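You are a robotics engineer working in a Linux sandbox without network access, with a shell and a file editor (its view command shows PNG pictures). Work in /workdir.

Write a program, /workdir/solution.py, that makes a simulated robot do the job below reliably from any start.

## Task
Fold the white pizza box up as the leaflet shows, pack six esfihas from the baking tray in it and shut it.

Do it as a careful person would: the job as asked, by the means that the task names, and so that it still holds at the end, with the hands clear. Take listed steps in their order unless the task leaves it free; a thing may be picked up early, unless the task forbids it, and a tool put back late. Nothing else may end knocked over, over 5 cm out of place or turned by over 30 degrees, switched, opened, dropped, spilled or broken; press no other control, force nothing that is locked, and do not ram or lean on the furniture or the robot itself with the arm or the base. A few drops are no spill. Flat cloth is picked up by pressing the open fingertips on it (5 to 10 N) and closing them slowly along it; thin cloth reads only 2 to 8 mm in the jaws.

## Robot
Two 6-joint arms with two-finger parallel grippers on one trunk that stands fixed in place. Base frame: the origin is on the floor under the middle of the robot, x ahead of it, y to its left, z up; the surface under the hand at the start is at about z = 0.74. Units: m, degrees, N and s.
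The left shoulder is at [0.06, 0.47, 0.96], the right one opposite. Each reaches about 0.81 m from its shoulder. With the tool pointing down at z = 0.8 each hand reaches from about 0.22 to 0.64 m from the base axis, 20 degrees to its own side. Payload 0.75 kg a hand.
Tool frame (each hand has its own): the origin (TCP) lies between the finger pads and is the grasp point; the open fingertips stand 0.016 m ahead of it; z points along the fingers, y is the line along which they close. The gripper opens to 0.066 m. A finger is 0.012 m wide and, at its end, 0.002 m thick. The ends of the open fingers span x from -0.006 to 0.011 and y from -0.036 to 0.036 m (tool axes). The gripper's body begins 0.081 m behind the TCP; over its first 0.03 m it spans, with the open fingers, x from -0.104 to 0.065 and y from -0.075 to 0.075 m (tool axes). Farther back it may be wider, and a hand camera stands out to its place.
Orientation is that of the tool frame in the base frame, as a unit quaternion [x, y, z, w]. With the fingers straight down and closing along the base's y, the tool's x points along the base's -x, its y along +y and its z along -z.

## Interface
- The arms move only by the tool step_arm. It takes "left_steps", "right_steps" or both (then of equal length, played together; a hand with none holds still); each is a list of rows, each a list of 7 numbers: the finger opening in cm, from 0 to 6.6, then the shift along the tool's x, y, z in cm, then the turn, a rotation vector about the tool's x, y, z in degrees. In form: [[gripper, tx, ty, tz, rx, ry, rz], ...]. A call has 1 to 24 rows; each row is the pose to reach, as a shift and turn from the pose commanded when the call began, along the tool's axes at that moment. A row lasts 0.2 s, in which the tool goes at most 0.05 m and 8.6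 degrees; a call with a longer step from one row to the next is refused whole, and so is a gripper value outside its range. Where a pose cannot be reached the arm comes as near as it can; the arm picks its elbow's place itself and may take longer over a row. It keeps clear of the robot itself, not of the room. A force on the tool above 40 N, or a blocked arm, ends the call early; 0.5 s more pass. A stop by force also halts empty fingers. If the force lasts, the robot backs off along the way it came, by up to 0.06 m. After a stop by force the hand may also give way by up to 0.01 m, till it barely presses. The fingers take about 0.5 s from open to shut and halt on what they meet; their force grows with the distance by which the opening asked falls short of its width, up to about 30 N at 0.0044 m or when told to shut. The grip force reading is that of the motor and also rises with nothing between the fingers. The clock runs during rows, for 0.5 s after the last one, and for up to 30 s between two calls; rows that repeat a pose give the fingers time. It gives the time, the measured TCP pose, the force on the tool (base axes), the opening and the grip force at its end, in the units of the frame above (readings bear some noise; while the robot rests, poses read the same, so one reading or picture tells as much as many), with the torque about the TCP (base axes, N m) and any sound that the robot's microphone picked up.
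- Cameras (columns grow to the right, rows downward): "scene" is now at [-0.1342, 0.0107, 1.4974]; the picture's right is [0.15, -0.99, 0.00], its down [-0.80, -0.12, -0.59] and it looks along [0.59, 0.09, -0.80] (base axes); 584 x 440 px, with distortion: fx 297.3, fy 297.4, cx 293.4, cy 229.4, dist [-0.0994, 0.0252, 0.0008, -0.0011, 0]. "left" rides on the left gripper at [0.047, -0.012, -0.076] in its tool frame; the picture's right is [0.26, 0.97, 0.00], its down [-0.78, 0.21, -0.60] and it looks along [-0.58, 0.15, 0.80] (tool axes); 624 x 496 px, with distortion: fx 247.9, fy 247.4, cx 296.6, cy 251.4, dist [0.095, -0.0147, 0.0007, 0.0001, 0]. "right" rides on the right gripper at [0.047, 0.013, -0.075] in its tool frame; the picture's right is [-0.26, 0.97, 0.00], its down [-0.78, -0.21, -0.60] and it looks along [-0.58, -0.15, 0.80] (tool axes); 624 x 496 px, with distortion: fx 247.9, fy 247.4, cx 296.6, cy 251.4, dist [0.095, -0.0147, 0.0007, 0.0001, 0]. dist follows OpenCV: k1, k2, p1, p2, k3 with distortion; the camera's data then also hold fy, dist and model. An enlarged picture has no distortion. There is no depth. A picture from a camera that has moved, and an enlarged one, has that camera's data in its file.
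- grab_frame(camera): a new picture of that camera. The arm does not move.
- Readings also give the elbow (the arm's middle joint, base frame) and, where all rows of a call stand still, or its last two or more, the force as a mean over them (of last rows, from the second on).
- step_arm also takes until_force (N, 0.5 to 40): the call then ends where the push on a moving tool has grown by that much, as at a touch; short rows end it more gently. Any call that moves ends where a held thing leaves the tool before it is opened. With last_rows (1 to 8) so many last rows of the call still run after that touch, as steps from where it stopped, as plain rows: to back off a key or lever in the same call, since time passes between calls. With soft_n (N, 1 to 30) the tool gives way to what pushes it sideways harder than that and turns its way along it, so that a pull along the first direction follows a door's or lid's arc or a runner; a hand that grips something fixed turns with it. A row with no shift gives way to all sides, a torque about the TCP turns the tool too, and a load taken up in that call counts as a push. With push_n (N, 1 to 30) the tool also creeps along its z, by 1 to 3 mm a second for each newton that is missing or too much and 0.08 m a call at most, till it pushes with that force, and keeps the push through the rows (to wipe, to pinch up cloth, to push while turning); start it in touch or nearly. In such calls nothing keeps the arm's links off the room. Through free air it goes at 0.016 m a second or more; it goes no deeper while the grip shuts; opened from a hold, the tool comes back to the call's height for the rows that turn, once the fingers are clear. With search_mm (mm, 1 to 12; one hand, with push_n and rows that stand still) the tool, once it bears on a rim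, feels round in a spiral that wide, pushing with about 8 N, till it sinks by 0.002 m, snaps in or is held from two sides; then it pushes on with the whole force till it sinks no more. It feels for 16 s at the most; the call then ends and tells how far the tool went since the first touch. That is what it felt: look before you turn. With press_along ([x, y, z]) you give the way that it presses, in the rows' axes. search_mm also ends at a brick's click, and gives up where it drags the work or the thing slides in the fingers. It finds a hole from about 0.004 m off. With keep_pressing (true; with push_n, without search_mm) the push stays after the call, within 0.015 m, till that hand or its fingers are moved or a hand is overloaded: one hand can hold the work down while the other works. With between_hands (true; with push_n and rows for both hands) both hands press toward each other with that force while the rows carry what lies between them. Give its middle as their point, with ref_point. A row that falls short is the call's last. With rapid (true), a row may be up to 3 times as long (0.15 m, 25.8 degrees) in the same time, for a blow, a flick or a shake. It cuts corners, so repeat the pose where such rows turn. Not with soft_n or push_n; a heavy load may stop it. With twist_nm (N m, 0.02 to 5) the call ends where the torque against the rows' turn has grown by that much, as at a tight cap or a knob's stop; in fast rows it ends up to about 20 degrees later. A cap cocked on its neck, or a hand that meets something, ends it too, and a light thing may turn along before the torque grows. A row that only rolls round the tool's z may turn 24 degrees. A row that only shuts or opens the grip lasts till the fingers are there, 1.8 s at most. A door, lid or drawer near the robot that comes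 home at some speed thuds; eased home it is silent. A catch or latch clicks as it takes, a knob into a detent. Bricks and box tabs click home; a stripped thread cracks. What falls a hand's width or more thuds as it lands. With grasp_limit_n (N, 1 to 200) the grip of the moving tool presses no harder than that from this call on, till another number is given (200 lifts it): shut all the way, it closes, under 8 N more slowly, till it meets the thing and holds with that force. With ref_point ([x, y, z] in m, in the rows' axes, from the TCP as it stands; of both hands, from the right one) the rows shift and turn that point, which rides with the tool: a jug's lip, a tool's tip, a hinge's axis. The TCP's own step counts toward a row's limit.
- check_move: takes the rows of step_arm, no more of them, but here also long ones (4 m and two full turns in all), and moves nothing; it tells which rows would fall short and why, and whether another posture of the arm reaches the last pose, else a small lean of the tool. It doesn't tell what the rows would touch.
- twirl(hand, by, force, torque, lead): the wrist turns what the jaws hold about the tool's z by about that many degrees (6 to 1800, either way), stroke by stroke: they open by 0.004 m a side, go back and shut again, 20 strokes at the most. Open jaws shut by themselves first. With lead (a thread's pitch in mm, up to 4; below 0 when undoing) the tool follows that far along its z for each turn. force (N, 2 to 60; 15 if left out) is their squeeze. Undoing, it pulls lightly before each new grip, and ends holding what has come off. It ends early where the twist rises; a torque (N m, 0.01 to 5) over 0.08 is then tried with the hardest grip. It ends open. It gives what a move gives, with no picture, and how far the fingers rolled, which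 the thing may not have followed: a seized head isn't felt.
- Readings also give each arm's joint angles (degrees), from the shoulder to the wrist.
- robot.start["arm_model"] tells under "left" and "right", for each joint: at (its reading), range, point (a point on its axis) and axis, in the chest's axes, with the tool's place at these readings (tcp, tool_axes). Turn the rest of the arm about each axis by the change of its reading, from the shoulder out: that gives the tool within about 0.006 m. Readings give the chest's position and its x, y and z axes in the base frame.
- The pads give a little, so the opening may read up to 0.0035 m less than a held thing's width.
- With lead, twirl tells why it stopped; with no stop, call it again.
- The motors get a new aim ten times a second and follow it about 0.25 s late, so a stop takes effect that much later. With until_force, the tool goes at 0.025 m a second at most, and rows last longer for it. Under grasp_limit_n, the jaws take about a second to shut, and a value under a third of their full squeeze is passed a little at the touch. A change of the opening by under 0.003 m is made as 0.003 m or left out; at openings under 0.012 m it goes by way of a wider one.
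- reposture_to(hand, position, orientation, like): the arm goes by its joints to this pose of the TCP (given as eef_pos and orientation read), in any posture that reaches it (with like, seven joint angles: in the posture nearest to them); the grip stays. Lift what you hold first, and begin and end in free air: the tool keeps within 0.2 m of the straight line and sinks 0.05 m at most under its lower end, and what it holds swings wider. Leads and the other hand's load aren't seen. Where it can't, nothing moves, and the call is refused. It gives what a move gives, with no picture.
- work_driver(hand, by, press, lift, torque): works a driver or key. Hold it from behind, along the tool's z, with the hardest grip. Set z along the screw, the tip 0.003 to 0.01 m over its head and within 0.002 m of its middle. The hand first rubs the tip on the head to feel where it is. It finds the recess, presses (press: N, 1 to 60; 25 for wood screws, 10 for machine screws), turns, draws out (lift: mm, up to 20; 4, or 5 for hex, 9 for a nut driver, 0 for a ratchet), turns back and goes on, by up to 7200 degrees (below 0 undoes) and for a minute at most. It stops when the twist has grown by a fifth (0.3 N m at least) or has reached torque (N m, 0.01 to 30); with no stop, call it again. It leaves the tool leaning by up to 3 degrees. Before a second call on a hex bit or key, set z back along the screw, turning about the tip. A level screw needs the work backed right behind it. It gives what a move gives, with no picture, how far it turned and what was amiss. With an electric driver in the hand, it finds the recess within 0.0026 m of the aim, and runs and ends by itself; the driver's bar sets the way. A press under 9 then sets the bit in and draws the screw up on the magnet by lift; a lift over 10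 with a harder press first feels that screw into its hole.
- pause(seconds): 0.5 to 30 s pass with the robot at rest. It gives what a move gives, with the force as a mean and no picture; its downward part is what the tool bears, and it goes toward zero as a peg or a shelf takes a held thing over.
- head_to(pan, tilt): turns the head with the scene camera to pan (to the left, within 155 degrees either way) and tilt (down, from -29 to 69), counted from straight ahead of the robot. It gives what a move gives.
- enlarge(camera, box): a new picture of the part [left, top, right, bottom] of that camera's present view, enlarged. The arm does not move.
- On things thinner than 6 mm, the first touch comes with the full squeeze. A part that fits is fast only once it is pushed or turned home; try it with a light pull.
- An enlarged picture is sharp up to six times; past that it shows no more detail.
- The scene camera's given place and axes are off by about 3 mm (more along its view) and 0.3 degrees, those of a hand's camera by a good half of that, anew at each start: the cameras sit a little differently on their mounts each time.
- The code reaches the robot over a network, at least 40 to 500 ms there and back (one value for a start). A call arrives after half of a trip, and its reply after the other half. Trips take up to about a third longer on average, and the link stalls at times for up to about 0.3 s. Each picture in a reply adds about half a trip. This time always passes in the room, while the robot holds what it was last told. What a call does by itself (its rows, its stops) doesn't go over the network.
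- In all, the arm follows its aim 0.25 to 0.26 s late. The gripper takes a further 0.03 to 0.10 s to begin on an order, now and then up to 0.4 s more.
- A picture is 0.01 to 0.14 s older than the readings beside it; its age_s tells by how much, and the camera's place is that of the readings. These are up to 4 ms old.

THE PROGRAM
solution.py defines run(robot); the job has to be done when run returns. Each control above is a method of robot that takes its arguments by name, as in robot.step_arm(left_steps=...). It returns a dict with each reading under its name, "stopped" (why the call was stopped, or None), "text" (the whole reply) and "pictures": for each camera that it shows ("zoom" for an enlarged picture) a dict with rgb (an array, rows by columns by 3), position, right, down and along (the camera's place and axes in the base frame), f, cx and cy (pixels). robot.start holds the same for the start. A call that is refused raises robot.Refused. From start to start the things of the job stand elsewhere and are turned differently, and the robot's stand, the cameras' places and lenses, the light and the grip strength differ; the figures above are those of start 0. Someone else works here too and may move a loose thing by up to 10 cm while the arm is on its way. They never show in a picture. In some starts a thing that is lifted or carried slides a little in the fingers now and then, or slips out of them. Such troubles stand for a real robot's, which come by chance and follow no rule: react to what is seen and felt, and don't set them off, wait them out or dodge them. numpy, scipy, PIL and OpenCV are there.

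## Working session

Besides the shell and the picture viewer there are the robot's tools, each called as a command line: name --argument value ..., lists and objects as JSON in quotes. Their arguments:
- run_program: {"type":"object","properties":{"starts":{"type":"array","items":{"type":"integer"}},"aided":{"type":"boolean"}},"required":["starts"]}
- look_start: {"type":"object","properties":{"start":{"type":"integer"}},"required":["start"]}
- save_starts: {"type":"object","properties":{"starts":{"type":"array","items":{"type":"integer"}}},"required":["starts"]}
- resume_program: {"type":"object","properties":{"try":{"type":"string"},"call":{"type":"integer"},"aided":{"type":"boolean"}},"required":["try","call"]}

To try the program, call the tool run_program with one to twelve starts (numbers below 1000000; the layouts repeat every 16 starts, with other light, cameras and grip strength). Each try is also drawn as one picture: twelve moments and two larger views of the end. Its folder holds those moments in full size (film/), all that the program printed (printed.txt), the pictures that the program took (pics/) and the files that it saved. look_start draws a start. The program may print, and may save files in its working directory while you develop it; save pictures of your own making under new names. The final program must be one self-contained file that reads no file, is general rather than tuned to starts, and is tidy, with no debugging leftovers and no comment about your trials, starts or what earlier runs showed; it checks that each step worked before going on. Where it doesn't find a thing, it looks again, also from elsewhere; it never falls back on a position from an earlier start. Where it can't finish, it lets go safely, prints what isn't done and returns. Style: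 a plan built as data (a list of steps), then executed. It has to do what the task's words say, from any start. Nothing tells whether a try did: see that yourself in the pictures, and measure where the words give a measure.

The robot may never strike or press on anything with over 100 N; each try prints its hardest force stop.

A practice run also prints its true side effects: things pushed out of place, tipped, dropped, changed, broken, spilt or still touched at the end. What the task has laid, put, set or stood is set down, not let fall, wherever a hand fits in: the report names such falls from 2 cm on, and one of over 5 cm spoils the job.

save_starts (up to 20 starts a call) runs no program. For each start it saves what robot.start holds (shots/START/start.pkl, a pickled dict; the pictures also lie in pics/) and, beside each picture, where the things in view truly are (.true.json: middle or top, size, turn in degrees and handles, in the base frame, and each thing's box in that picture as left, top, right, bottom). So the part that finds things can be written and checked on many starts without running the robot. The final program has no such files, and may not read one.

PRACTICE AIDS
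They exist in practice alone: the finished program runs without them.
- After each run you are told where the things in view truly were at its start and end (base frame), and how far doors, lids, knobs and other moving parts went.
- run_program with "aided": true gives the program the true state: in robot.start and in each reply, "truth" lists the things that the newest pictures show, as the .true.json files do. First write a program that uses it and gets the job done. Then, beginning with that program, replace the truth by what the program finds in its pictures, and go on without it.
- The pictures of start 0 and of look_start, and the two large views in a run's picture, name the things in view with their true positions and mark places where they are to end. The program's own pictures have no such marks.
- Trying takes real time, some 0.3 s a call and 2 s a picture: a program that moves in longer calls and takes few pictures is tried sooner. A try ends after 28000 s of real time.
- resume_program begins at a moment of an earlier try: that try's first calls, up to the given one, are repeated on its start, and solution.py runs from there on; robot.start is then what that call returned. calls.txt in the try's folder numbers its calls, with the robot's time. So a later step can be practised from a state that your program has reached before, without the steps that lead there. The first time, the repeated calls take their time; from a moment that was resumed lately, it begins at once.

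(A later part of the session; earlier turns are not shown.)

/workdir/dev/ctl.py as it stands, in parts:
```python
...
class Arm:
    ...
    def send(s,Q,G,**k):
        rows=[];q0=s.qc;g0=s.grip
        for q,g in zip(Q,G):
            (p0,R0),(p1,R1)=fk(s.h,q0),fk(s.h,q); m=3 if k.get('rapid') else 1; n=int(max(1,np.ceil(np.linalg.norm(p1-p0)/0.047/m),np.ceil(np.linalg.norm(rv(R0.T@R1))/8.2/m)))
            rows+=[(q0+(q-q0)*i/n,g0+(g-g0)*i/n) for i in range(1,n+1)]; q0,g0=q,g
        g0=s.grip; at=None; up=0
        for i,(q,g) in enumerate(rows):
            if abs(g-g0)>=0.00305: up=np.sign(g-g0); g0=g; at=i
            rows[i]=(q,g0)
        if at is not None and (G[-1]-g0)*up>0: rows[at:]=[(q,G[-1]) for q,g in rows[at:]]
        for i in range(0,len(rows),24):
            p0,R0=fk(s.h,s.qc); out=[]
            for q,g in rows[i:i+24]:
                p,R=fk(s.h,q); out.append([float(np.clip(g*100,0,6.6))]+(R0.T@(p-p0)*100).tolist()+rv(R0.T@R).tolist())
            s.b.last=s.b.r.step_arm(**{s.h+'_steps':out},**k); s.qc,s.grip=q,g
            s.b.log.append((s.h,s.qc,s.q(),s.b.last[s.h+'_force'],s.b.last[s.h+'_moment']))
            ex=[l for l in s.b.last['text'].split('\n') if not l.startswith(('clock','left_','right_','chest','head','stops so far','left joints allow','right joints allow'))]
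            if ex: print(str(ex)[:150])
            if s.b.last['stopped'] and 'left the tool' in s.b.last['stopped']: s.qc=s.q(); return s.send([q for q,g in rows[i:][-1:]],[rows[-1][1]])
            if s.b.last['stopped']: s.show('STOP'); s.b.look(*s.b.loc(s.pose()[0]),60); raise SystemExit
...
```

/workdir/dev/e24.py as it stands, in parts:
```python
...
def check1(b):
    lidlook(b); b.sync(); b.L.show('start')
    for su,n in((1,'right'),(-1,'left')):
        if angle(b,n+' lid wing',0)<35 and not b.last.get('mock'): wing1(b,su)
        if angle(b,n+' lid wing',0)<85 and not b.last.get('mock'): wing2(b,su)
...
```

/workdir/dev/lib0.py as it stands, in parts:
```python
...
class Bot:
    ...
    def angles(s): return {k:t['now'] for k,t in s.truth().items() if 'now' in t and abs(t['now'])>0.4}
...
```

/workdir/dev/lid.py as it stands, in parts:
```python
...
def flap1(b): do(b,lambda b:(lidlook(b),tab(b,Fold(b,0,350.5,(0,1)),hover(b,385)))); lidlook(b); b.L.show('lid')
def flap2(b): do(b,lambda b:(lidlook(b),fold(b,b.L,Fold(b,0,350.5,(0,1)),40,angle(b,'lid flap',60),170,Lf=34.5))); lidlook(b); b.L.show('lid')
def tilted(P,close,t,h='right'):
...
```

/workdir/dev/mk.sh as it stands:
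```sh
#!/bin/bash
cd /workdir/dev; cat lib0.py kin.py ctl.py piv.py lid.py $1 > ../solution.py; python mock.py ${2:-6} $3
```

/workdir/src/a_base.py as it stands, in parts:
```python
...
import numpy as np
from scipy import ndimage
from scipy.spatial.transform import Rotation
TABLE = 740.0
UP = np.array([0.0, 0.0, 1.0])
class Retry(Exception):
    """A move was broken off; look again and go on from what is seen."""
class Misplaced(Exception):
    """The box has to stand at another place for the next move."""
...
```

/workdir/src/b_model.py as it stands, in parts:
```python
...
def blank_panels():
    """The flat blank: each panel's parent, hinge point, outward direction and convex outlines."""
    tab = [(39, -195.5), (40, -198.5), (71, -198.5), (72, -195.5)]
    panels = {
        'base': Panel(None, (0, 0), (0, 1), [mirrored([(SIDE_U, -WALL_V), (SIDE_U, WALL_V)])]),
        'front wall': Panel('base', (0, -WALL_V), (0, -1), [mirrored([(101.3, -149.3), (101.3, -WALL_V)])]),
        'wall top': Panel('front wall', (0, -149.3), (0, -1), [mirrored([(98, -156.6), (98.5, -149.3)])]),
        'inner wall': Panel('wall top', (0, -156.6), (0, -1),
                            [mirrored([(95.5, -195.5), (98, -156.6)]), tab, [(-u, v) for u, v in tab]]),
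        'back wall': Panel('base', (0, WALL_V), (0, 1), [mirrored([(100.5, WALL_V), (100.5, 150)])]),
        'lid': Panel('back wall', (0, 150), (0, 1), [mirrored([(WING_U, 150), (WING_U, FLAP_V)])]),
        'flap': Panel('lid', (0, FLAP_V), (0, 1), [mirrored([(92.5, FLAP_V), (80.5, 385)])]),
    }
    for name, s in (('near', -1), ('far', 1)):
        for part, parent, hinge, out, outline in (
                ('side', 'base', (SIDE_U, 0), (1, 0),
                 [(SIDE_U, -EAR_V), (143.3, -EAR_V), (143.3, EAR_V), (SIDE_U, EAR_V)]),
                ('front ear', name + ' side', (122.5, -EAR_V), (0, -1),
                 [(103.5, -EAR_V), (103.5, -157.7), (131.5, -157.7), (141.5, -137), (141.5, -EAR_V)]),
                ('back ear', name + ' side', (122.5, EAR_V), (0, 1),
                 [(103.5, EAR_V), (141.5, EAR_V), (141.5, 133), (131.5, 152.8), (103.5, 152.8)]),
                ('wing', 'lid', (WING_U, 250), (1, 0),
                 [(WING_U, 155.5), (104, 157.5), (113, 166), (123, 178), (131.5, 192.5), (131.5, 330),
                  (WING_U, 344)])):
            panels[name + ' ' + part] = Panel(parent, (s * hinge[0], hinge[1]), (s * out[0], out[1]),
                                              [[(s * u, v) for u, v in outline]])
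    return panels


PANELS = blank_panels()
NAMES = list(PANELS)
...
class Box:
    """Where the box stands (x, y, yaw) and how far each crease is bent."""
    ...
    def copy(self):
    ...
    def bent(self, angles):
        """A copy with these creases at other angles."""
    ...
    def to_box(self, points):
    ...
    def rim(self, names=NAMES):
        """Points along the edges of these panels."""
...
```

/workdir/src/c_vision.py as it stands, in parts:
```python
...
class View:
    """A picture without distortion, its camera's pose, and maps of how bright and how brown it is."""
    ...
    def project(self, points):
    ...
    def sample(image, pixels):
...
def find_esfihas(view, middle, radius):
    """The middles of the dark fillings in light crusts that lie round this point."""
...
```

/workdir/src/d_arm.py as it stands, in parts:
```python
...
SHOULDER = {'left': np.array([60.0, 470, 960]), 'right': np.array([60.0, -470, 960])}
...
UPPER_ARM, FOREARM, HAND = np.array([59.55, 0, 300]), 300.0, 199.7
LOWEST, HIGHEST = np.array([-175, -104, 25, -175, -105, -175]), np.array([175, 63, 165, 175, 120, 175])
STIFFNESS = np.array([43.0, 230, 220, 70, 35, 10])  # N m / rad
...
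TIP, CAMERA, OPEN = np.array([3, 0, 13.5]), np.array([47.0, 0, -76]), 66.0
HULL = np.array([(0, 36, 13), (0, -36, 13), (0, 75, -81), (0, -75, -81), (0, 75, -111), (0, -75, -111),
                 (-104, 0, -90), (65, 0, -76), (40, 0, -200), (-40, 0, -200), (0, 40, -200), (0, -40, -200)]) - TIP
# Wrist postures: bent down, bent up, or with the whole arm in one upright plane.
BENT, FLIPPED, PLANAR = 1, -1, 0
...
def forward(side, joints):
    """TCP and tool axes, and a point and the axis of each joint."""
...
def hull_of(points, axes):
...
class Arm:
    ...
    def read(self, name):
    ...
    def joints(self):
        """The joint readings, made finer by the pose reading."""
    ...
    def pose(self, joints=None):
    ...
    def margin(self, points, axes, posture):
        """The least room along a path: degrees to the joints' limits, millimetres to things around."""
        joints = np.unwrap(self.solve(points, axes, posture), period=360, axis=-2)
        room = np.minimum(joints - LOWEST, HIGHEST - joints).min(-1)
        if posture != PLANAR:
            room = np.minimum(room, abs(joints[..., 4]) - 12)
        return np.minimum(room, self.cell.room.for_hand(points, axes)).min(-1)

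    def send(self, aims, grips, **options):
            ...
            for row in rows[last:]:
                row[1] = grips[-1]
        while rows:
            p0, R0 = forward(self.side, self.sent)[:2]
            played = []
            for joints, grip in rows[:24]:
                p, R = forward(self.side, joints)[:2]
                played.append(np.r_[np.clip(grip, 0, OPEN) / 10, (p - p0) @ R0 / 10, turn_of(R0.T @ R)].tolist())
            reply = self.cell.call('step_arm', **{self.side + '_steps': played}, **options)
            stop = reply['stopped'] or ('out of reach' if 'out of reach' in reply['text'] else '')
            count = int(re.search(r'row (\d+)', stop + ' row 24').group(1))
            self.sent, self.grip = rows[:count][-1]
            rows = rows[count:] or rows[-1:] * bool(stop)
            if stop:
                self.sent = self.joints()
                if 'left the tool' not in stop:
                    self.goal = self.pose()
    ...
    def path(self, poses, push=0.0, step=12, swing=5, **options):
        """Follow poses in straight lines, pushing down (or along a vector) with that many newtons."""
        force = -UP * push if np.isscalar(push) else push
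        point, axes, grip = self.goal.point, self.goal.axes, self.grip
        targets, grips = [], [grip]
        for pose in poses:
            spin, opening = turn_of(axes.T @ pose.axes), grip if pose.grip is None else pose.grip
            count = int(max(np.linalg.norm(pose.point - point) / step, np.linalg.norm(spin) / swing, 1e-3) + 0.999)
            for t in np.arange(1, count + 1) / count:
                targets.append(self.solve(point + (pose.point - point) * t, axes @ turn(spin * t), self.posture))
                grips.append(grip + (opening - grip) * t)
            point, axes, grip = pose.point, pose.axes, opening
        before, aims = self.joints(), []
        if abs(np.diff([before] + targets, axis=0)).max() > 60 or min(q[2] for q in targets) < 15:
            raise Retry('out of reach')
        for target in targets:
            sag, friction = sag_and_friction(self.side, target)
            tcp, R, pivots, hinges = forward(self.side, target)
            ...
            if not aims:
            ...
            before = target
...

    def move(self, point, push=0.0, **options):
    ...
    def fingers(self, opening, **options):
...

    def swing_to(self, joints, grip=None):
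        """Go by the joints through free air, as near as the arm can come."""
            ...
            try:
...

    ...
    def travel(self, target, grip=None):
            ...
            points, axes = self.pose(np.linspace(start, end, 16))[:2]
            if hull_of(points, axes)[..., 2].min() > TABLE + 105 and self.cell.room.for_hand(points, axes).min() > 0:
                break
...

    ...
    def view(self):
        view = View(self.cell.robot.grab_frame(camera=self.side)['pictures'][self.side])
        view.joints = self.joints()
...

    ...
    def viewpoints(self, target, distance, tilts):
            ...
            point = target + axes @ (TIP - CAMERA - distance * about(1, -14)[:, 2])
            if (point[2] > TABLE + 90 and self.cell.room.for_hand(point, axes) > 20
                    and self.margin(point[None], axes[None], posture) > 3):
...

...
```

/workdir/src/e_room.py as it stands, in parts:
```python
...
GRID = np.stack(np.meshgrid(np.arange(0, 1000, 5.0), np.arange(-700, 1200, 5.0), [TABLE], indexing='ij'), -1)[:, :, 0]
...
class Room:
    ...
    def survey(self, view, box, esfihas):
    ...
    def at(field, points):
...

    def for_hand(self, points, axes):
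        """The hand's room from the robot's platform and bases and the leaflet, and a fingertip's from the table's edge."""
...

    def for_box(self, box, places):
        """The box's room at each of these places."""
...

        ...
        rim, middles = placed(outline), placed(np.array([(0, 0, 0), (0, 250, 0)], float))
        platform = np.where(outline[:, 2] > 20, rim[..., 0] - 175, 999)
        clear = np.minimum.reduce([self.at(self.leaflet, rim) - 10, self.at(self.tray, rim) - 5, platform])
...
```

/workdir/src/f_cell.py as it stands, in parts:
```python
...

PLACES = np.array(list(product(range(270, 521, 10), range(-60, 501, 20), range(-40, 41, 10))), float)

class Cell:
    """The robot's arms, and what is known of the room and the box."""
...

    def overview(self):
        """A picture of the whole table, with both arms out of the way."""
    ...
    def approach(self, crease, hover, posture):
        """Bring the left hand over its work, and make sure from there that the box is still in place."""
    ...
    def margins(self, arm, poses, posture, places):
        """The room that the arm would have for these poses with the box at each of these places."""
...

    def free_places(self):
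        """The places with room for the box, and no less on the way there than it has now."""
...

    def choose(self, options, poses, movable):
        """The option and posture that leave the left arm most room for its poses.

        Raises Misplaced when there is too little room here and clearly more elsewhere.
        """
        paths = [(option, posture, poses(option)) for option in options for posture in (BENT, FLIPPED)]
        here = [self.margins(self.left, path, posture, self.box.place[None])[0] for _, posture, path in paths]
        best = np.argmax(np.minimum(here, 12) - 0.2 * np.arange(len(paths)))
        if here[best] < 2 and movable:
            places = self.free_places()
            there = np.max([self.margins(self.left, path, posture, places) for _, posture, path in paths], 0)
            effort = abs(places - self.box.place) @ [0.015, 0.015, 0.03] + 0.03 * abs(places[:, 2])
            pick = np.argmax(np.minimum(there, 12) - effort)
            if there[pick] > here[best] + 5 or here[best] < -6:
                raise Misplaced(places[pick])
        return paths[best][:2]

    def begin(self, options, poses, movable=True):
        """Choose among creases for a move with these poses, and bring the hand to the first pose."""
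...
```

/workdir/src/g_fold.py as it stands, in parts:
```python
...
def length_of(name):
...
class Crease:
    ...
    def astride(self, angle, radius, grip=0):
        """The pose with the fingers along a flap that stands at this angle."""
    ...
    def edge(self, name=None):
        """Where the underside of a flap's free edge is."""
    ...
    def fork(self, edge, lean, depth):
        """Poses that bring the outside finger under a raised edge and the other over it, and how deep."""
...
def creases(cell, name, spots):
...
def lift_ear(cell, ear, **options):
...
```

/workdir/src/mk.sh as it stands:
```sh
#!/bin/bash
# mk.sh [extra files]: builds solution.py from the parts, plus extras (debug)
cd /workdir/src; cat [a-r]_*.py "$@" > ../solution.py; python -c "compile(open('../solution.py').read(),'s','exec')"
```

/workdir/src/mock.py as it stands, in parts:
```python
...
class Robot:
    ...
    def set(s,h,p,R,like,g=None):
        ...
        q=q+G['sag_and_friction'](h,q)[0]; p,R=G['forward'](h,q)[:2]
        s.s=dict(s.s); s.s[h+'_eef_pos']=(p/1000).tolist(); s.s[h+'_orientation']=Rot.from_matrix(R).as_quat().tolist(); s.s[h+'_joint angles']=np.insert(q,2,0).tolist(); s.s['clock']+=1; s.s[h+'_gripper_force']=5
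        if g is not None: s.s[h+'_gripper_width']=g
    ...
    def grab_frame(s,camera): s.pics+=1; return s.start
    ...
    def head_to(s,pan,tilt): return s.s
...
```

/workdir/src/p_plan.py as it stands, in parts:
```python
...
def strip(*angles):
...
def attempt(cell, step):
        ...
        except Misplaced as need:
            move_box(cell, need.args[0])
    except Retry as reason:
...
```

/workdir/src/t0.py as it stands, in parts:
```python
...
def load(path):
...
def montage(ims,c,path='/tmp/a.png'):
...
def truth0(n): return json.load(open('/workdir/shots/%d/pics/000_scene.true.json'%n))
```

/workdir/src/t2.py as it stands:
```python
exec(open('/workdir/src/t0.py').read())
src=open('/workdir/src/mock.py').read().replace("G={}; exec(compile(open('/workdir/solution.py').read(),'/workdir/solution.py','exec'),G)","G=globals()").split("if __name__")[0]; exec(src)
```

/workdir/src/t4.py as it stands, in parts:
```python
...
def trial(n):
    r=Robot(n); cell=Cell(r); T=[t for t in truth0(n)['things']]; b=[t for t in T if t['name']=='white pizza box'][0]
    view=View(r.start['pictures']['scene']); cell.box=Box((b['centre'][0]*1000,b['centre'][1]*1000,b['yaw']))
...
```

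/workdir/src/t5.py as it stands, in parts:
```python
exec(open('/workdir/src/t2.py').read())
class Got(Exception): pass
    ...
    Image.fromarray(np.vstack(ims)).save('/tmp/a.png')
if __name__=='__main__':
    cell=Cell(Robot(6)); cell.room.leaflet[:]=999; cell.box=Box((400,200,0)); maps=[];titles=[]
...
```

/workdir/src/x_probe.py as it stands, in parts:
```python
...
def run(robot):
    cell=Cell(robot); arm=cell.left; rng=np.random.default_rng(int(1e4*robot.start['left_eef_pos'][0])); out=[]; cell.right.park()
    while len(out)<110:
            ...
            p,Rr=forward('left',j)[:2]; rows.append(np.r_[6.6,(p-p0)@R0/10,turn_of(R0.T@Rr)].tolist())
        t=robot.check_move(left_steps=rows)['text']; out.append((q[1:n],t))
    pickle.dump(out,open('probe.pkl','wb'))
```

View /tmp/a.png

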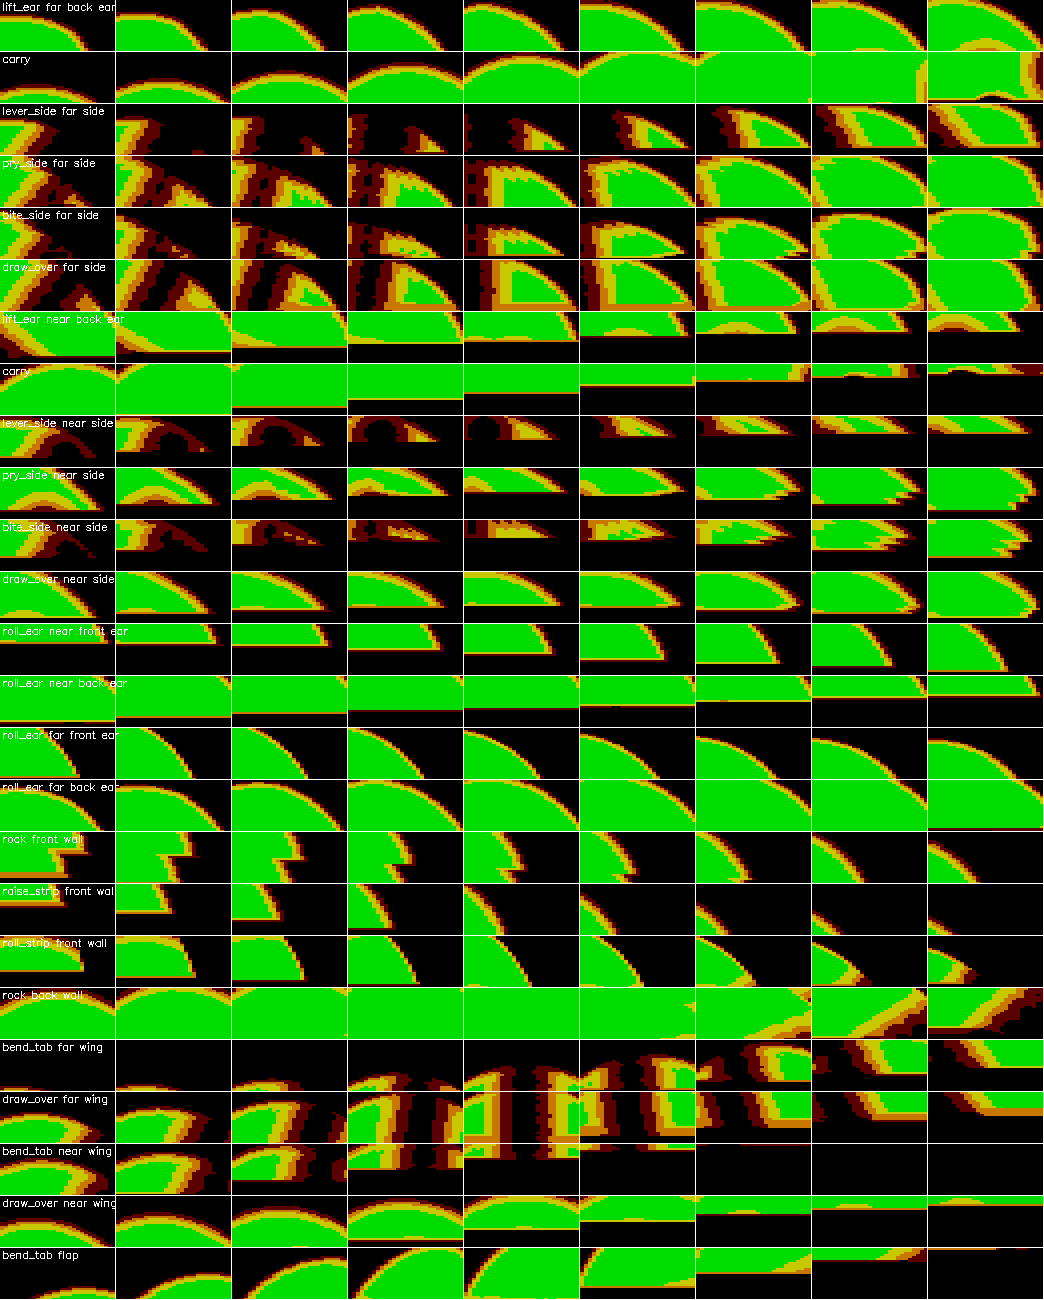

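```bash
cd /workdir/src; cat > /tmp/p.py <<'EOF'
exec(open('/workdir/src/t0.py').read())
Q,F=pickle.load(open('/workdir/src/probe.pkl','rb'))
def tip(q): p,R=forward('left',q)[:2]; return p+R@TIP,R
from scipy.optimize import differential_evolution
B=np.vstack([HULL,np.array([(-104,30,-90),(-104,-30,-90),(65,22,-76),(65,-22,-76),(0,45,-40),(0,-45,-40)])-TIP])
for name,Hh in(('old',HULL),('more',B)):
    def hull(q): p,R=tip(q); return p[:,None]+Hh@np.swapaxes(R,1,2)
    HQ,HF=hull(Q),hull(F); HQ=HQ[HQ[...,0].min(1)<230]
    def m(H,x): return np.minimum(np.maximum(H[...,0]-x[0],(H[...,2]-x[1])),np.hypot(H[...,0]-60,H[...,1]-470)-x[2]).min(1)
    def f(x): return (m(HQ,x)<0).sum()+30*np.clip(m(HF,x)+5,0,None).sum()
    r=differential_evolution(f,[(170,210),(830,900),(90,150)],seed=1,maxiter=40); print(name,r.x,r.fun,(m(HQ,r.x)<0).sum(),np.sort(m(HF,r.x))[-6:],np.median(m(HF,r.x)))
EOF
python /tmp/p.py
```

```text
old [199.6 889.7  93.1] 644.0 644 [-5.5 -5.2 -5.2 -5.2 -5.  -5. ] -24.58354075540163
more [191.5 896.6  90. ] 616.0 616 [-10.5 -10.4  -9.9  -6.7  -6.6  -5.1] -19.45413350069518
```

```bash
cd /workdir/src; python - <<'EOF'
s=open('d_arm.py').read()
a=s.index("HULL ="); b=s.index("# Wrist postures")
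s=s[:a]+'''HULL = np.array([(x, side * y, z) for side in (1, -1) for x, y, z in (
    (0, 36, 13), (0, 75, -81), (0, 75, -111), (-104, 30, -90), (65, 22, -76), (28, 28, -200), (-28, 28, -200))]) - TIP
'''+s[b:]
s=s.replace("[-175, -104, 25,","[-175, -104, 22,").replace("min(q[2] for q in targets) < 15","min(q[2] for q in targets) < 14")
s=s.replace('''        return np.minimum(room, self.cell.room.for_hand(points, axes)).min(-1)
''','''        return np.minimum(room, self.clearance(points, axes)).min(-1)

    def clearance(self, points, axes):
        """The hand's room from the robot's own platform and shoulder, and from the things around."""
        hull = hull_of(points, axes)
        x, y, z = np.moveaxis(hull - self.error[6:9] - SHOULDER[self.side], -1, 0)
        robot = np.minimum(np.maximum(x - 128, z + 65), np.hypot(x, y) - 115)
        return np.minimum(robot, self.cell.room.for_hand(hull)).min(-1)
''')
s=s.replace("self.cell.room.for_hand(points, axes).min() > 0","self.clearance(points, axes).min() > 0").replace("self.cell.room.for_hand(point, axes) > 20","self.clearance(point, axes) > 20")
open('d_arm.py','w').write(s)
s=open('e_room.py').read()
a=s.index("    def for_hand"); b=s.index("    def for_box")
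s=s[:a]+'''    def for_hand(self, points):
        """How far points of a hand are from the leaflet and, where they are low, from the table's edge."""
        height = points[..., 2] - TABLE
        leaflet = np.maximum(self.at(self.leaflet, points) + 0.2 * height - 15, height - 290)
        return np.minimum(leaflet, np.maximum(self.at(self.edge, points), 3 * (height - 8)))

'''+s[b:]
s=s.replace("platform = np.where(outline[:, 2] > 20, rim[..., 0] - 175, 999)","platform = rim[..., 0] - np.where(outline[:, 2] > 50, 185, 105)")
open('e_room.py','w').write(s)
s=open('f_cell.py').read()
a=s.index("    def free_places"); b=s.index("    def begin")
s=s[:a]+'''    def choose(self, options, poses, movable):
        """The option and posture that leave the left arm most room for its poses.

        Raises Misplaced when there is too little room here and clearly more elsewhere.
        """
        paths = [(option, posture, poses(option)) for option in options for posture in (BENT, FLIPPED)]
        here = [self.margins(self.left, path, posture, self.box.place[None])[0] for _, posture, path in paths]
        best = np.argmax(np.minimum(here, 12) - 0.2 * np.arange(len(paths)))
        if here[best] < 1 and movable:
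            places = PLACES[self.room.for_box(self.box, PLACES) > 0]
            there = np.max([self.margins(self.left, path, posture, places) for _, posture, path in paths], 0)
            if there.max() > here[best] + 4 or here[best] < -6:
                raise Misplaced(places, there)
        return paths[best][:2]

'''+s[b:]
s=s.replace("range(-40, 41, 10)","range(-40, 46, 5)").replace("range(270, 521, 10)","range(250, 521, 10)")
open('f_cell.py','w').write(s)
EOF
cat > h_move.py <<'EOF'
# ---------------------------------------------------------------- moving the box

EARS = [name for name in NAMES if name.endswith('ear')]
RAISED = 14  # the least angle at which a finger gets under a flap
EFFORT = np.array([1, 1, 3]) / 100  # of a change of place


def grip_on(crease):
    """The poses that take the box by this flap; the last one pinches it."""
    angle = crease.cell.box[crease.name]
    if angle >= 60:
        return [crease.astride(angle, 70, 32), crease.astride(angle, 17, 32), crease.astride(angle, 17)]
    way, depth = crease.fork(crease.edge(), -42, 26)
    return way + [crease.astride(48, length_of(crease.name) - depth - 4)]


def handles(cell):
    """The flaps by which the box may be moved, with the poses for that and what using each costs."""
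    box = cell.box
    for side in ('far side', 'near side'):
        for crease in creases(cell, side, (0, 60, -60)) * bool(box[side] > RAISED):
            yield crease, grip_on(crease), [], 0 if box[side] >= 60 else 3
    for ear in EARS:
        for crease in creases(cell, ear, [PANELS[ear].hinge[0]]) * bool(box[PANELS[ear].parent] < 8):
            if box[ear] > RAISED:
                yield crease, grip_on(crease), [], 2
            else:
                yield (crease, [crease.at(64, 8, -42, 28, OUTSIDE), crease.astride(48, 24)],
                       [crease.at(60, 0, -7, OPEN, OUTSIDE), crease.at(-14, 3, 34, 58, INSIDE)], 4)


def plan_move(cell, places, room):
    """The handle, posture and place that give most room for the next move, or get nearest to such a place."""
    arm, start = cell.left, cell.box.place
    good = places[room >= min(5, room.max() - 1)]
    short = cKDTree(good * EFFORT).query(places * EFFORT)[0]
    depth = cKDTree(places[room < 1] * EFFORT).query(places * EFFORT)[0] if (room < 1).any() else 0
    worth = (0.5 * np.clip(room, 0, 12) + 8 * np.minimum(depth, 0.3) - 10 * short
             - abs(places - start) @ EFFORT - 0.03 * abs(places[:, 2]))
    now = min(0, cell.room.for_box(cell.box, start[None])[0]) - 5
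    ways = [start + share * (places - start) for share in (0.25, 0.5, 0.75, 1)]
    clear = np.all([cell.room.for_box(cell.box, way) > now for way in ways[:3]], 0)
    clear &= abs(places - start) @ EFFORT > 0.12
    best = (-np.inf, None)
    for (crease, poses, prying, cost), posture in product(handles(cell), (BENT, FLIPPED)):
        pried = not prying or max(cell.margins(arm, prying, p, start[None])[0] for p in (BENT, FLIPPED)) > -3
        if pried and cell.margins(arm, poses, posture, start[None])[0] > -3:
            feasible = clear & np.all([cell.margins(arm, poses[-2:], posture, way) > -1 for way in ways], 0)
            scores = np.where(feasible, worth - cost, -np.inf)
            best = max(best, (scores.max(), (crease, posture, places[scores.argmax()])), key=lambda pair: pair[0])
    if not best[1]:
        raise Retry('the box cannot be moved')
    return best[1]


def move_box(cell, places, room):
    """Drag the box by a raised side or ear toward a place with room; with none in reach, raise an ear."""
    crease, posture, place = plan_move(cell, places, room)
    if cell.box[crease.name] <= RAISED:
        return lift_ear(cell, crease.name, movable=False)
    cell.approach(crease, lambda: grip_on(crease)[0], posture)
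    arm, way, start, carried = cell.left, grip_on(crease), cell.box, []
    arm.path(way[1:2])
    arm.path(way[2:], step=6)
    arm.fingers(0)
    for share in np.linspace(0, 1, 8):
        cell.box = Box(start.place + share * (place - start.place), start.angles)
        carried.append(grip_on(crease)[-1])
    arm.path([pose._replace(point=pose.point + 3 * UP) for pose in carried] + carried[-1:], step=20)
    arm.path(grip_on(crease)[-2::-1], step=15)


EOF
sed -i 's/move_box(cell, need.args\[0\])/move_box(cell, *need.args)/' p_plan.py
sed -i 's/^from scipy import ndimage/from scipy import ndimage\nfrom scipy.spatial import cKDTree/' a_base.py
time (python t4.py 0 1 2 3 4 5 6 7 > /tmp/o1 2>&1 & python t4.py 8 9 10 11 12 13 14 15 > /tmp/o2 2>&1; wait); cat /tmp/o1 /tmp/o2 | uniq -c | cut -c1-520
```

```text
      1 0 [0.394, 0.101] 17.0 fbe+2 ->(360,100,15) fs+13 fs+17 fs+5 fs+19 ->(410,100,5) nbe+13 ns+3 ns+12 ->(410,160,35) ns+10 ns+16 | ->(410,160,10) nfe+12 nbe+18 ->(350,180,20) ->(290,180,5) ffe+11 fbe+27 | ->(340,180,-5) fw-3 ->(340,180,0) ->(340,160,0) ->(320,160,0) ->(300,160,0) ->(300,140,0) ->(300,120,0) ->(300,100,0) ->(300,80,0) ->(300,100,0) ->(300,80,0) GIVEUP fold the front wall up and roll it over the ears 301
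     10 again: the box cannot be moved
      1 1 [0.351, 0.308] -6.0 ->(351,308,-6) ->(351,308,-6) ->(351,308,-6) ->(351,308,-6) ->(351,308,-6) ->(351,308,-6) ->(351,308,-6) ->(351,308,-6) ->(351,308,-6) ->(351,308,-6) GIVEUP fold the sides up 10
     10 again: the box cannot be moved
      1 2 [0.306, 0.135] -6.0 fbe+13 fs+3 fs+14 fs+5 fs+13 ->(380,160,-5) nbe+9 ->(430,180,5) ns+9 ns+15 ->(430,180,5) ->(430,180,5) ->(430,180,5) ->(430,180,5) ->(430,180,5) ->(430,180,5) ->(430,180,5) ->(430,180,5) ->(430,180,5) ->(430,180,5) GIVEUP fold the sides up 123
     10 again: the box cannot be moved
      1 3 [0.367, 0.194] 2.0 ->(367,194,2) ->(367,194,2) ->(367,194,2) ->(367,194,2) ->(367,194,2) ->(367,194,2) ->(367,194,2) ->(367,194,2) ->(367,194,2) ->(367,194,2) GIVEUP fold the sides up 10
     10 again: the box cannot be moved
      1 4 [0.323, 0.258] 1.0 ->(323,258,1) ->(323,258,1) ->(323,258,1) ->(323,258,1) ->(323,258,1) ->(323,258,1) ->(323,258,1) ->(323,258,1) ->(323,258,1) ->(323,258,1) GIVEUP fold the sides up 10
      1 5 [0.481, 0.239] -4.0 nbe+18 pry:near back ear ->(390,280,-5) fbe+15 ->(400,180,20) fs+12 fs+19 fs+12 fs+22 ->(460,220,5) ns+7 ns+14 ns+7 ns+8 | nfe+19 nbe+19 ->(350,240,0) ffe+12 fbe+31 | ->(390,320,0) fw+14 ->(380,440,0) fw+12 fw+15 fw+19 fw+28 | bw+18 | ->(390,40,20) fw+12 fw+12 ->(390,260,-30) nw+12 nw+7 ->(390,260,-10) f+18 | 346
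      1 6 [0.413, 0.142] 1.0 nbe+11 pry:near back ear ->(390,140,5) ->(390,120,5) ->(390,140,5) ->(390,120,5) ->(390,140,5) ->(390,120,5) ->(390,140,5) ->(390,120,5) ->(390,140,5) GIVEUP fold the sides up 83
      1 7 [0.38, 0.38] -2.0 nfe+2 pry:near front ear ->(330,380,15) fbe+24 ->(390,280,30) fs+5 fs+13 fs+9 fs+16 ->(400,340,-5) nbe+10 ->(400,500,-15) ns+4 ns+6 ->(400,500,-25) ns+9 ns+15 | ->(410,500,0) nfe+12 nbe+14 ->(380,500,-10) ffe+31 ->(360,500,0) fbe+31 | fw+16 fw+20 fw+21 fw+17 fw+25 | bw+20 | ->(280,440,0) fw+11 ->(280,440,-10) fw+14 ->(280,440,-35) nw+21 nw+15 ->(320,440,0) f+11 | 382
      1 8 [0.404, 0.293] 18.0 fbe+4 ->(410,220,30) fs+12 fs+20 fs+4 fs+23 ->(410,220,-10) nbe+13 ->(410,440,-40) ns+12 ns+13 ns+12 ns+17 | ->(410,440,0) nfe+14 nbe+12 ffe+4 fbe+27 | fw+22 fw+9 fw+12 fw+21 fw+31 | bw+20 | ->(290,440,0) fw+9 ->(290,440,-10) fw+15 ->(290,440,-35) nw+20 nw+14 ->(320,440,0) f+11 | 338
     10 again: the box cannot be moved
      1 9 [0.346, 0.139] 24.0 fbe+16 fs+15 fs+23 fs+20 fs+25 ->(380,160,-5) nbe+9 ->(430,180,5) ns+9 ns+15 ->(430,180,5) ->(430,180,5) ->(430,180,5) ->(430,180,5) ->(430,180,5) ->(430,180,5) ->(430,180,5) ->(430,180,5) ->(430,180,5) ->(430,180,5) GIVEUP fold the sides up 123
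      1 10 [0.441, 0.245] 13.0 fbe+6 ->(410,200,25) fs+12 fs+20 fs+9 fs+23 ->(420,200,-5) nbe+12 ns+3 ns+13 ->(420,220,30) ns+12 ns+18 | nfe+11 nbe+8 ->(330,220,0) ffe+12 fbe+31 | fw+3 ->(320,400,0) fw+13 fw+16 fw+13 fw+25 | bw+24 | fw+7 fw+6 ->(360,380,-25) nw+16 nw+12 ->(360,300,-15) f+13 | 330
      1 11 [0.372, 0.282] 9.0 fbe-2 pry:far back ear ->(300,500,-25) fs+5 fs+5 fs+5 fs+2 ->(400,440,-15) nbe+7 ->(390,500,-30) ns+11 ns+12 ns+11 ns+15 | ->(410,500,0) nfe+12 nbe+14 ->(370,500,-15) ffe+30 ->(360,500,0) fbe+31 | fw+16 fw+20 fw+21 fw+17 fw+25 | bw+20 | ->(280,440,0) fw+11 ->(280,440,-10) fw+14 ->(280,440,-35) nw+21 nw+15 ->(310,380,-10) f+12 | 354
      1 12 [0.394, 0.186] 6.0 fbe+10 fs+4 fs+12 nbe+6 pry:near back ear ->(360,280,-5) fs+7 fs+5 ->(450,200,15) ns+10 ns+13 ns+7 ns+10 | nfe+12 nbe+19 ->(330,220,0) ffe+12 fbe+31 | fw+3 ->(320,400,0) fw+13 fw+16 fw+13 fw+25 | bw+24 | fw+4 fw+3 ->(360,360,-25) nw+14 nw+13 ->(360,280,-15) f+16 | 322
     10 again: the box cannot be moved
      1 13 [0.417, 0.166] 18.0 ->(417,166,18) ->(417,166,18) ->(417,166,18) ->(417,166,18) ->(417,166,18) ->(417,166,18) ->(417,166,18) ->(417,166,18) ->(417,166,18) ->(417,166,18) GIVEUP fold the sides up 10
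      1 14 [0.425, 0.347] -17.0 nbe+13 pry:near back ear ->(330,380,-15) fbe+28 ->(340,500,-40) fs+12 fs+12 fs+12 fs+9 ns+13 ns+12 ns+2 ns+11 | ->(410,500,0) nfe+12 nbe+14 ffe+21 fbe+24 | fw+20 fw+15 fw+17 fw+20 fw+30 | bw+23 | ->(290,460,0) fw+9 ->(340,460,0) fw+12 ->(390,460,-20) nw+14 nw+7 ->(390,420,5) f+13 | 330
      1 15 [0.407, 0.169] 23.0 fbe+10 fs+14 fs+19 fs+12 fs+21 ->(410,160,-10) nbe+14 ns+4 ns+12 ->(370,180,25) ->(430,240,45) ns+20 ns+20 | ->(370,180,20) nfe+15 ->(380,160,0) nbe+16 ->(290,180,-15) ffe+12 fbe+31 | ->(430,200,-30) fw+13 ->(450,220,-40) fw+4 fw+7 fw+8 fw+29 | bw+11 | ->(360,40,15) fw+10 fw+3 ->(360,120,-40) nw+5 ->(360,120,-20) nw+13 ->(360,60,-25) f+16 | 370
real	1m30.298s
user	2m17.390s
sys	0m18.067s
```

```bash
cd /workdir/src; cat > t6.py <<'EOF'
exec(open('/workdir/src/t2.py').read())
def setup(n):
    r=Robot(n); cell=Cell(r); b=[t for t in truth0(n)['things'] if t['name']=='white pizza box'][0]
    view=View(r.start['pictures']['scene']); cell.box=Box((b['centre'][0]*1000,b['centre'][1]*1000,b['yaw']))
    es=[e for e in find_esfihas(view,(450,-150),330) if abs(cell.box.to_box(e)[:2]).max()>110]; cell.room.survey(view,cell.box,es); cell.tray=np.median(es,0); cell.es=es; return cell,view
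if __name__=='__main__':
    ims=[]
    for n in range(16):
        cell,view=setup(n); im=np.clip(view.sample(view.rgb,view.project(GRID))*230,0,255).astype(np.uint8); R=cell.room
        for f,c in((R.leaflet,(255,0,0)),(R.tray,(0,255,0)),(R.edge,(0,128,255))): im[(f<=0)&(f>-7)]=c
        im[36]=(255,255,0); im=np.ascontiguousarray(im[180:10:-1,350:50:-1]); cv2.putText(im,'%d %.0f'%(n,R.for_box(cell.box,cell.box.place[None])[0]),(3,14),0,0.5,(255,255,0),1); ims.append(im)
    montage(ims,4)
EOF
python t6.py
```

```text
(no output)
```

View /tmp/a.png

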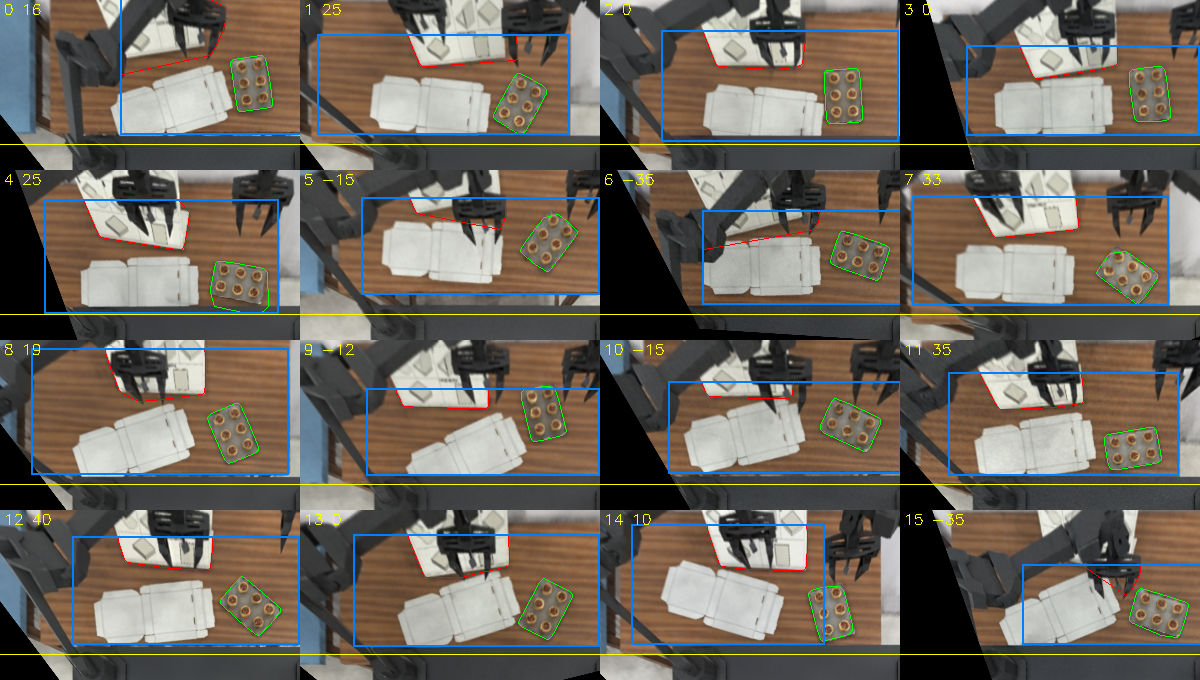

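```bash
cd /workdir/src; cat > z_debug.py <<'EOF'


# ================= debug harness (not part of the final program)
import pickle, time, os, glob, traceback, sys, builtins
np.set_printoptions(suppress=True, precision=1, linewidth=200)
CFG = dict(stop=None, cheat=True, only_survey=False)
exec(open('/workdir/src/cfg.py').read())
LOG = open('log.txt', 'w', buffering=1)
def log(*a): builtins.print(*a, file=LOG)
print = log
AB = {n: ''.join(w[0] for w in n.split()) for n in NAMES}; AB.update({'far wing': 'fW', 'near wing': 'nW'})
def fmt(v, n=0): return ' '.join('%.*f' % (n, x) for x in v)
TRUE = {'angles': {}, 'place': None, 'tilt': 0, 'fresh': set(), 'es': []}
def read_truth(reply):
    TRUE['fresh'] = set(); es = []
    for t in reply.get('truth') or []:
        n = t['name'].replace('white pizza box', '').strip().replace('left', 'near').replace('right', 'far').replace('lid wing', 'wing').replace('lid flap', 'flap')
        if n == '': TRUE['place'] = np.array([t['centre'][0] * 1000, t['centre'][1] * 1000, t['yaw']]); TRUE['tilt'] = t.get('tilt', 0); TRUE['fresh'].add('base')
        elif n in NAMES and 'now' in t: TRUE['angles'][n] = t['now']; TRUE['fresh'].add(n)
        elif n == 'esfiha': es.append(np.array(t['centre']) * 1000)
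    if es: TRUE['es'] = es
class Spy:
    def __init__(s, robot): s.r = robot; s.start = robot.start; s.Refused = robot.Refused; s.n = 0; s.cell = None; s.last = {}; s.pics = 0; s.reply = robot.start; read_truth(robot.start)
    def __getattr__(s, name):
        def f(**k):
            r = getattr(s.r, name)(**k); s.n += 1; read_truth(r); s.reply = r; c = s.cell
            if name in ('grab_frame', 'enlarge'): s.pics += 1; s.pic = r['pictures'][k['camera'] if name == 'grab_frame' else 'zoom']; return r
            ch = ' '.join('%s=%.0f' % (AB[n], a) for n, a in TRUE['angles'].items() if abs(a - s.last.get(n, 0)) > 1.2)
            s.last.update({n: a for n, a in TRUE['angles'].items() if abs(a - s.last.get(n, 0)) > 1.2})
            if name == 'step_arm' and c and c.box:
                h = 'left' if 'left_steps' in k else 'right'; arm = getattr(c, h); c.reply = r; p = arm.pose().point
                b = Box(TRUE['place']) if TRUE['place'] is not None else c.box
                who = [x.name for x in traceback.extract_stack()[:-1] if x.name not in ('send', 'call', 'path', 'move')][-1]
                ex = [l for l in r['text'].split('\n') if not l.startswith(('clock', 'left_', 'right_', 'chest', 'head', 'stops so far', 'left joints allow', 'right joints allow'))]
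                if who != 'swing_to' or ex or ch: log('   %d %s %s @ %s e %s F %s g %.1f %.0fN %s box %s %s %s' % (s.n, who, h[0], fmt(b.to_box(p)), fmt((p - arm.goal.point) @ b.axes), fmt(r[h + '_force']), arm.width, r[h + '_gripper_force'], ch, fmt(b.place), TRUE['tilt'] or '', str(ex)[:130] if ex else ''))
            elif r.get('stopped') or ch: log('   %d %s %s %s' % (s.n, name, r.get('stopped') or '', ch))
            return r
        return f
def true_box(box):
    b = box.bent(TRUE['angles']) if TRUE['angles'] else box.copy()
    if TRUE['place'] is not None and 'base' in TRUE['fresh']: b.place = np.where(abs(b.place - TRUE['place']) > [4, 4, 1.5], TRUE['place'], b.place)
    return b
SEEN = []
def compare(cell, tag, prior, worked, expected):
    spy, b = cell.robot, cell.box
    bad = {n: (b[n], TRUE['angles'][n]) for n in TRUE['fresh'] if n != 'base' and abs(b[n] - TRUE['angles'][n]) > (2 if n in ('lid', 'back wall') else 3.5)}
    d = b.place - TRUE['place'] if 'base' in TRUE['fresh'] else np.zeros(3)
    log(' %s %d pic %d t %.0f place %s d %s' % (tag, spy.n, spy.pics, spy.reply['clock'], fmt(b.place), fmt(d, 1)), ' '.join('%s=%.0f' % (AB[n], b[n]) for n in NAMES if n == worked or n in expected), 'BAD ' + ' '.join('%s %.0f/%.0f' % (AB[n], *v) for n, v in bad.items()) if bad else '')
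    SEEN.append(dict(tag=tag, n=spy.n, pic=spy.pics, joints=cell.left.joints(), error=cell.left.error.copy(), prior=(prior.place, prior.angles), worked=worked, expected=expected, est=(b.place.copy(), b.angles.copy()), true=(TRUE['place'], dict(TRUE['angles']), set(TRUE['fresh']))))
    if CFG['cheat']:
        for n, v in bad.items():
            if abs(v[0] - v[1]) > 6: b[n] = v[1]
def wrap(cls, name):
    old = getattr(cls, name)
    def deco(f): setattr(cls, name, lambda *a, **k: f(old, *a, **k))
    return deco
@wrap(Cell, 'look')
def _(old, cell, expected=None):
    prior, worked = cell.box.copy(), cell.focus and cell.focus.name
    old(cell, expected); compare(cell, 'LOOK', prior, worked, expected or {})
    if cell.robot.reply.get('truth'):
        st = dict(place=cell.box.place, angles=cell.box.angles, room=cell.room.__dict__ if False else None, tray=cell.tray, el=cell.left.error, er=cell.right.error, stage=STATE.get('stage', 0), room_file=STATE['room'], extra={k: v for k, v in cell.__dict__.items() if k in ('packed', 'clicks')})
        pickle.dump(st, open('/workdir/state2/%.2f_%.4f.pkl' % (cell.robot.reply['clock'], cell.robot.reply['left_eef_pos'][0]), 'wb'))
@wrap(Cell, 'approach')
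def _(old, cell, crease, hover, posture):
    prior = cell.box.copy(); old(cell, crease, hover, posture); compare(cell, 'hover %s %s %+d %+d' % (AB[crease.name], fmt(crease.spot[:2]), crease.sign, posture), prior, None, {})
@wrap(Cell, 'overview')
def _(old, cell):
    v = old(cell); pickle.dump(cell.robot.pic, open('overview%d.pkl' % cell.robot.n, 'wb')); return v
@wrap(Cell, 'measure')
def _(old, cell, arm, count):
    old(cell, arm, count); log('MEASURED', arm.side, arm.error, 'box', cell.box.place, TRUE['place'])
    STATE['room'] = '/workdir/state2/room_%d.bin' % (abs(hash(cell.box.place.tobytes())) % 10 ** 9); pickle.dump(cell.room.__dict__, open(STATE['room'], 'wb'))
STATE = {}
_attempt, _work, _move_box, _Cell = attempt, work, move_box, Cell
def attempt(cell, step):
    log('STEP', step.move.__name__, *step.arguments[:1], 'call', cell.robot.n)
    if CFG['stop'] and CFG['stop'] in step.move.__name__ + ' ' + str(step.arguments[:1]): raise SystemExit
    return _attempt(cell, step)
def move_box(cell, *a): log(' MOVE'); return _move_box(cell, *a)
def work(cell, stage): STATE['stage'] = PLAN.index(stage); return _work(cell, stage)
def resume(spy):
    r = spy.start; f = min(glob.glob('/workdir/state2/*.pkl'), key=lambda f: abs(np.array(f[16:-4].split('_'), float) - [r['clock'], r['left_eef_pos'][0]]) @ [1, 100])
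    st = pickle.load(open(f, 'rb')); cell = spy.cell = _Cell(spy); cell.room.__dict__ = pickle.load(open(st['room_file'], 'rb')); STATE['room'] = st['room_file']
    cell.left.error, cell.right.error, cell.tray = st['el'], st['er'], st['tray']; cell.box = true_box(Box(st['place'], st['angles'])); cell.__dict__.update(st['extra'])
    for arm in (cell.left, cell.right): arm.goal = arm.pose()
    log('RESUMED', f, r['clock'], cell.box.place, cell.box.angles)
    if 'resume' in CFG: return CFG['resume'](cell)
    for stage in PLAN[st['stage']:]: work(cell, stage)
_run = run
def run(robot):
    global Cell
    spy, t0, end = Spy(robot), time.time(), 'done'
    def Cell(r): spy.cell = _Cell(r); return spy.cell
    try:
        if robot.start['clock'] > 0: resume(spy)
        elif CFG['only_survey']: Cell(spy).survey()
        else: _run(spy)
    except SystemExit: end = 'stopped'
    except Exception as e: log(traceback.format_exc()); end = repr(e)[:150]
    pickle.dump(SEEN, open('seen.pkl', 'wb')); b = spy.cell.box
    builtins.print(end, 'calls', spy.n, 'real %.0f' % (time.time() - t0), ' '.join('%s=%.0f' % (AB[n], a) for n, a in (TRUE['angles'].items() or zip(NAMES, b.angles)) if abs(a) > 3))
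    if not CFG.get('keep_view'): robot.head_to(pan=150, tilt=-25); robot.grab_frame(camera='scene')
EOF
mkdir -p ../state2; echo "CFG['only_survey']=True" > cfg.py; ./mk.sh z_debug.py
```

```text
(no output)
```

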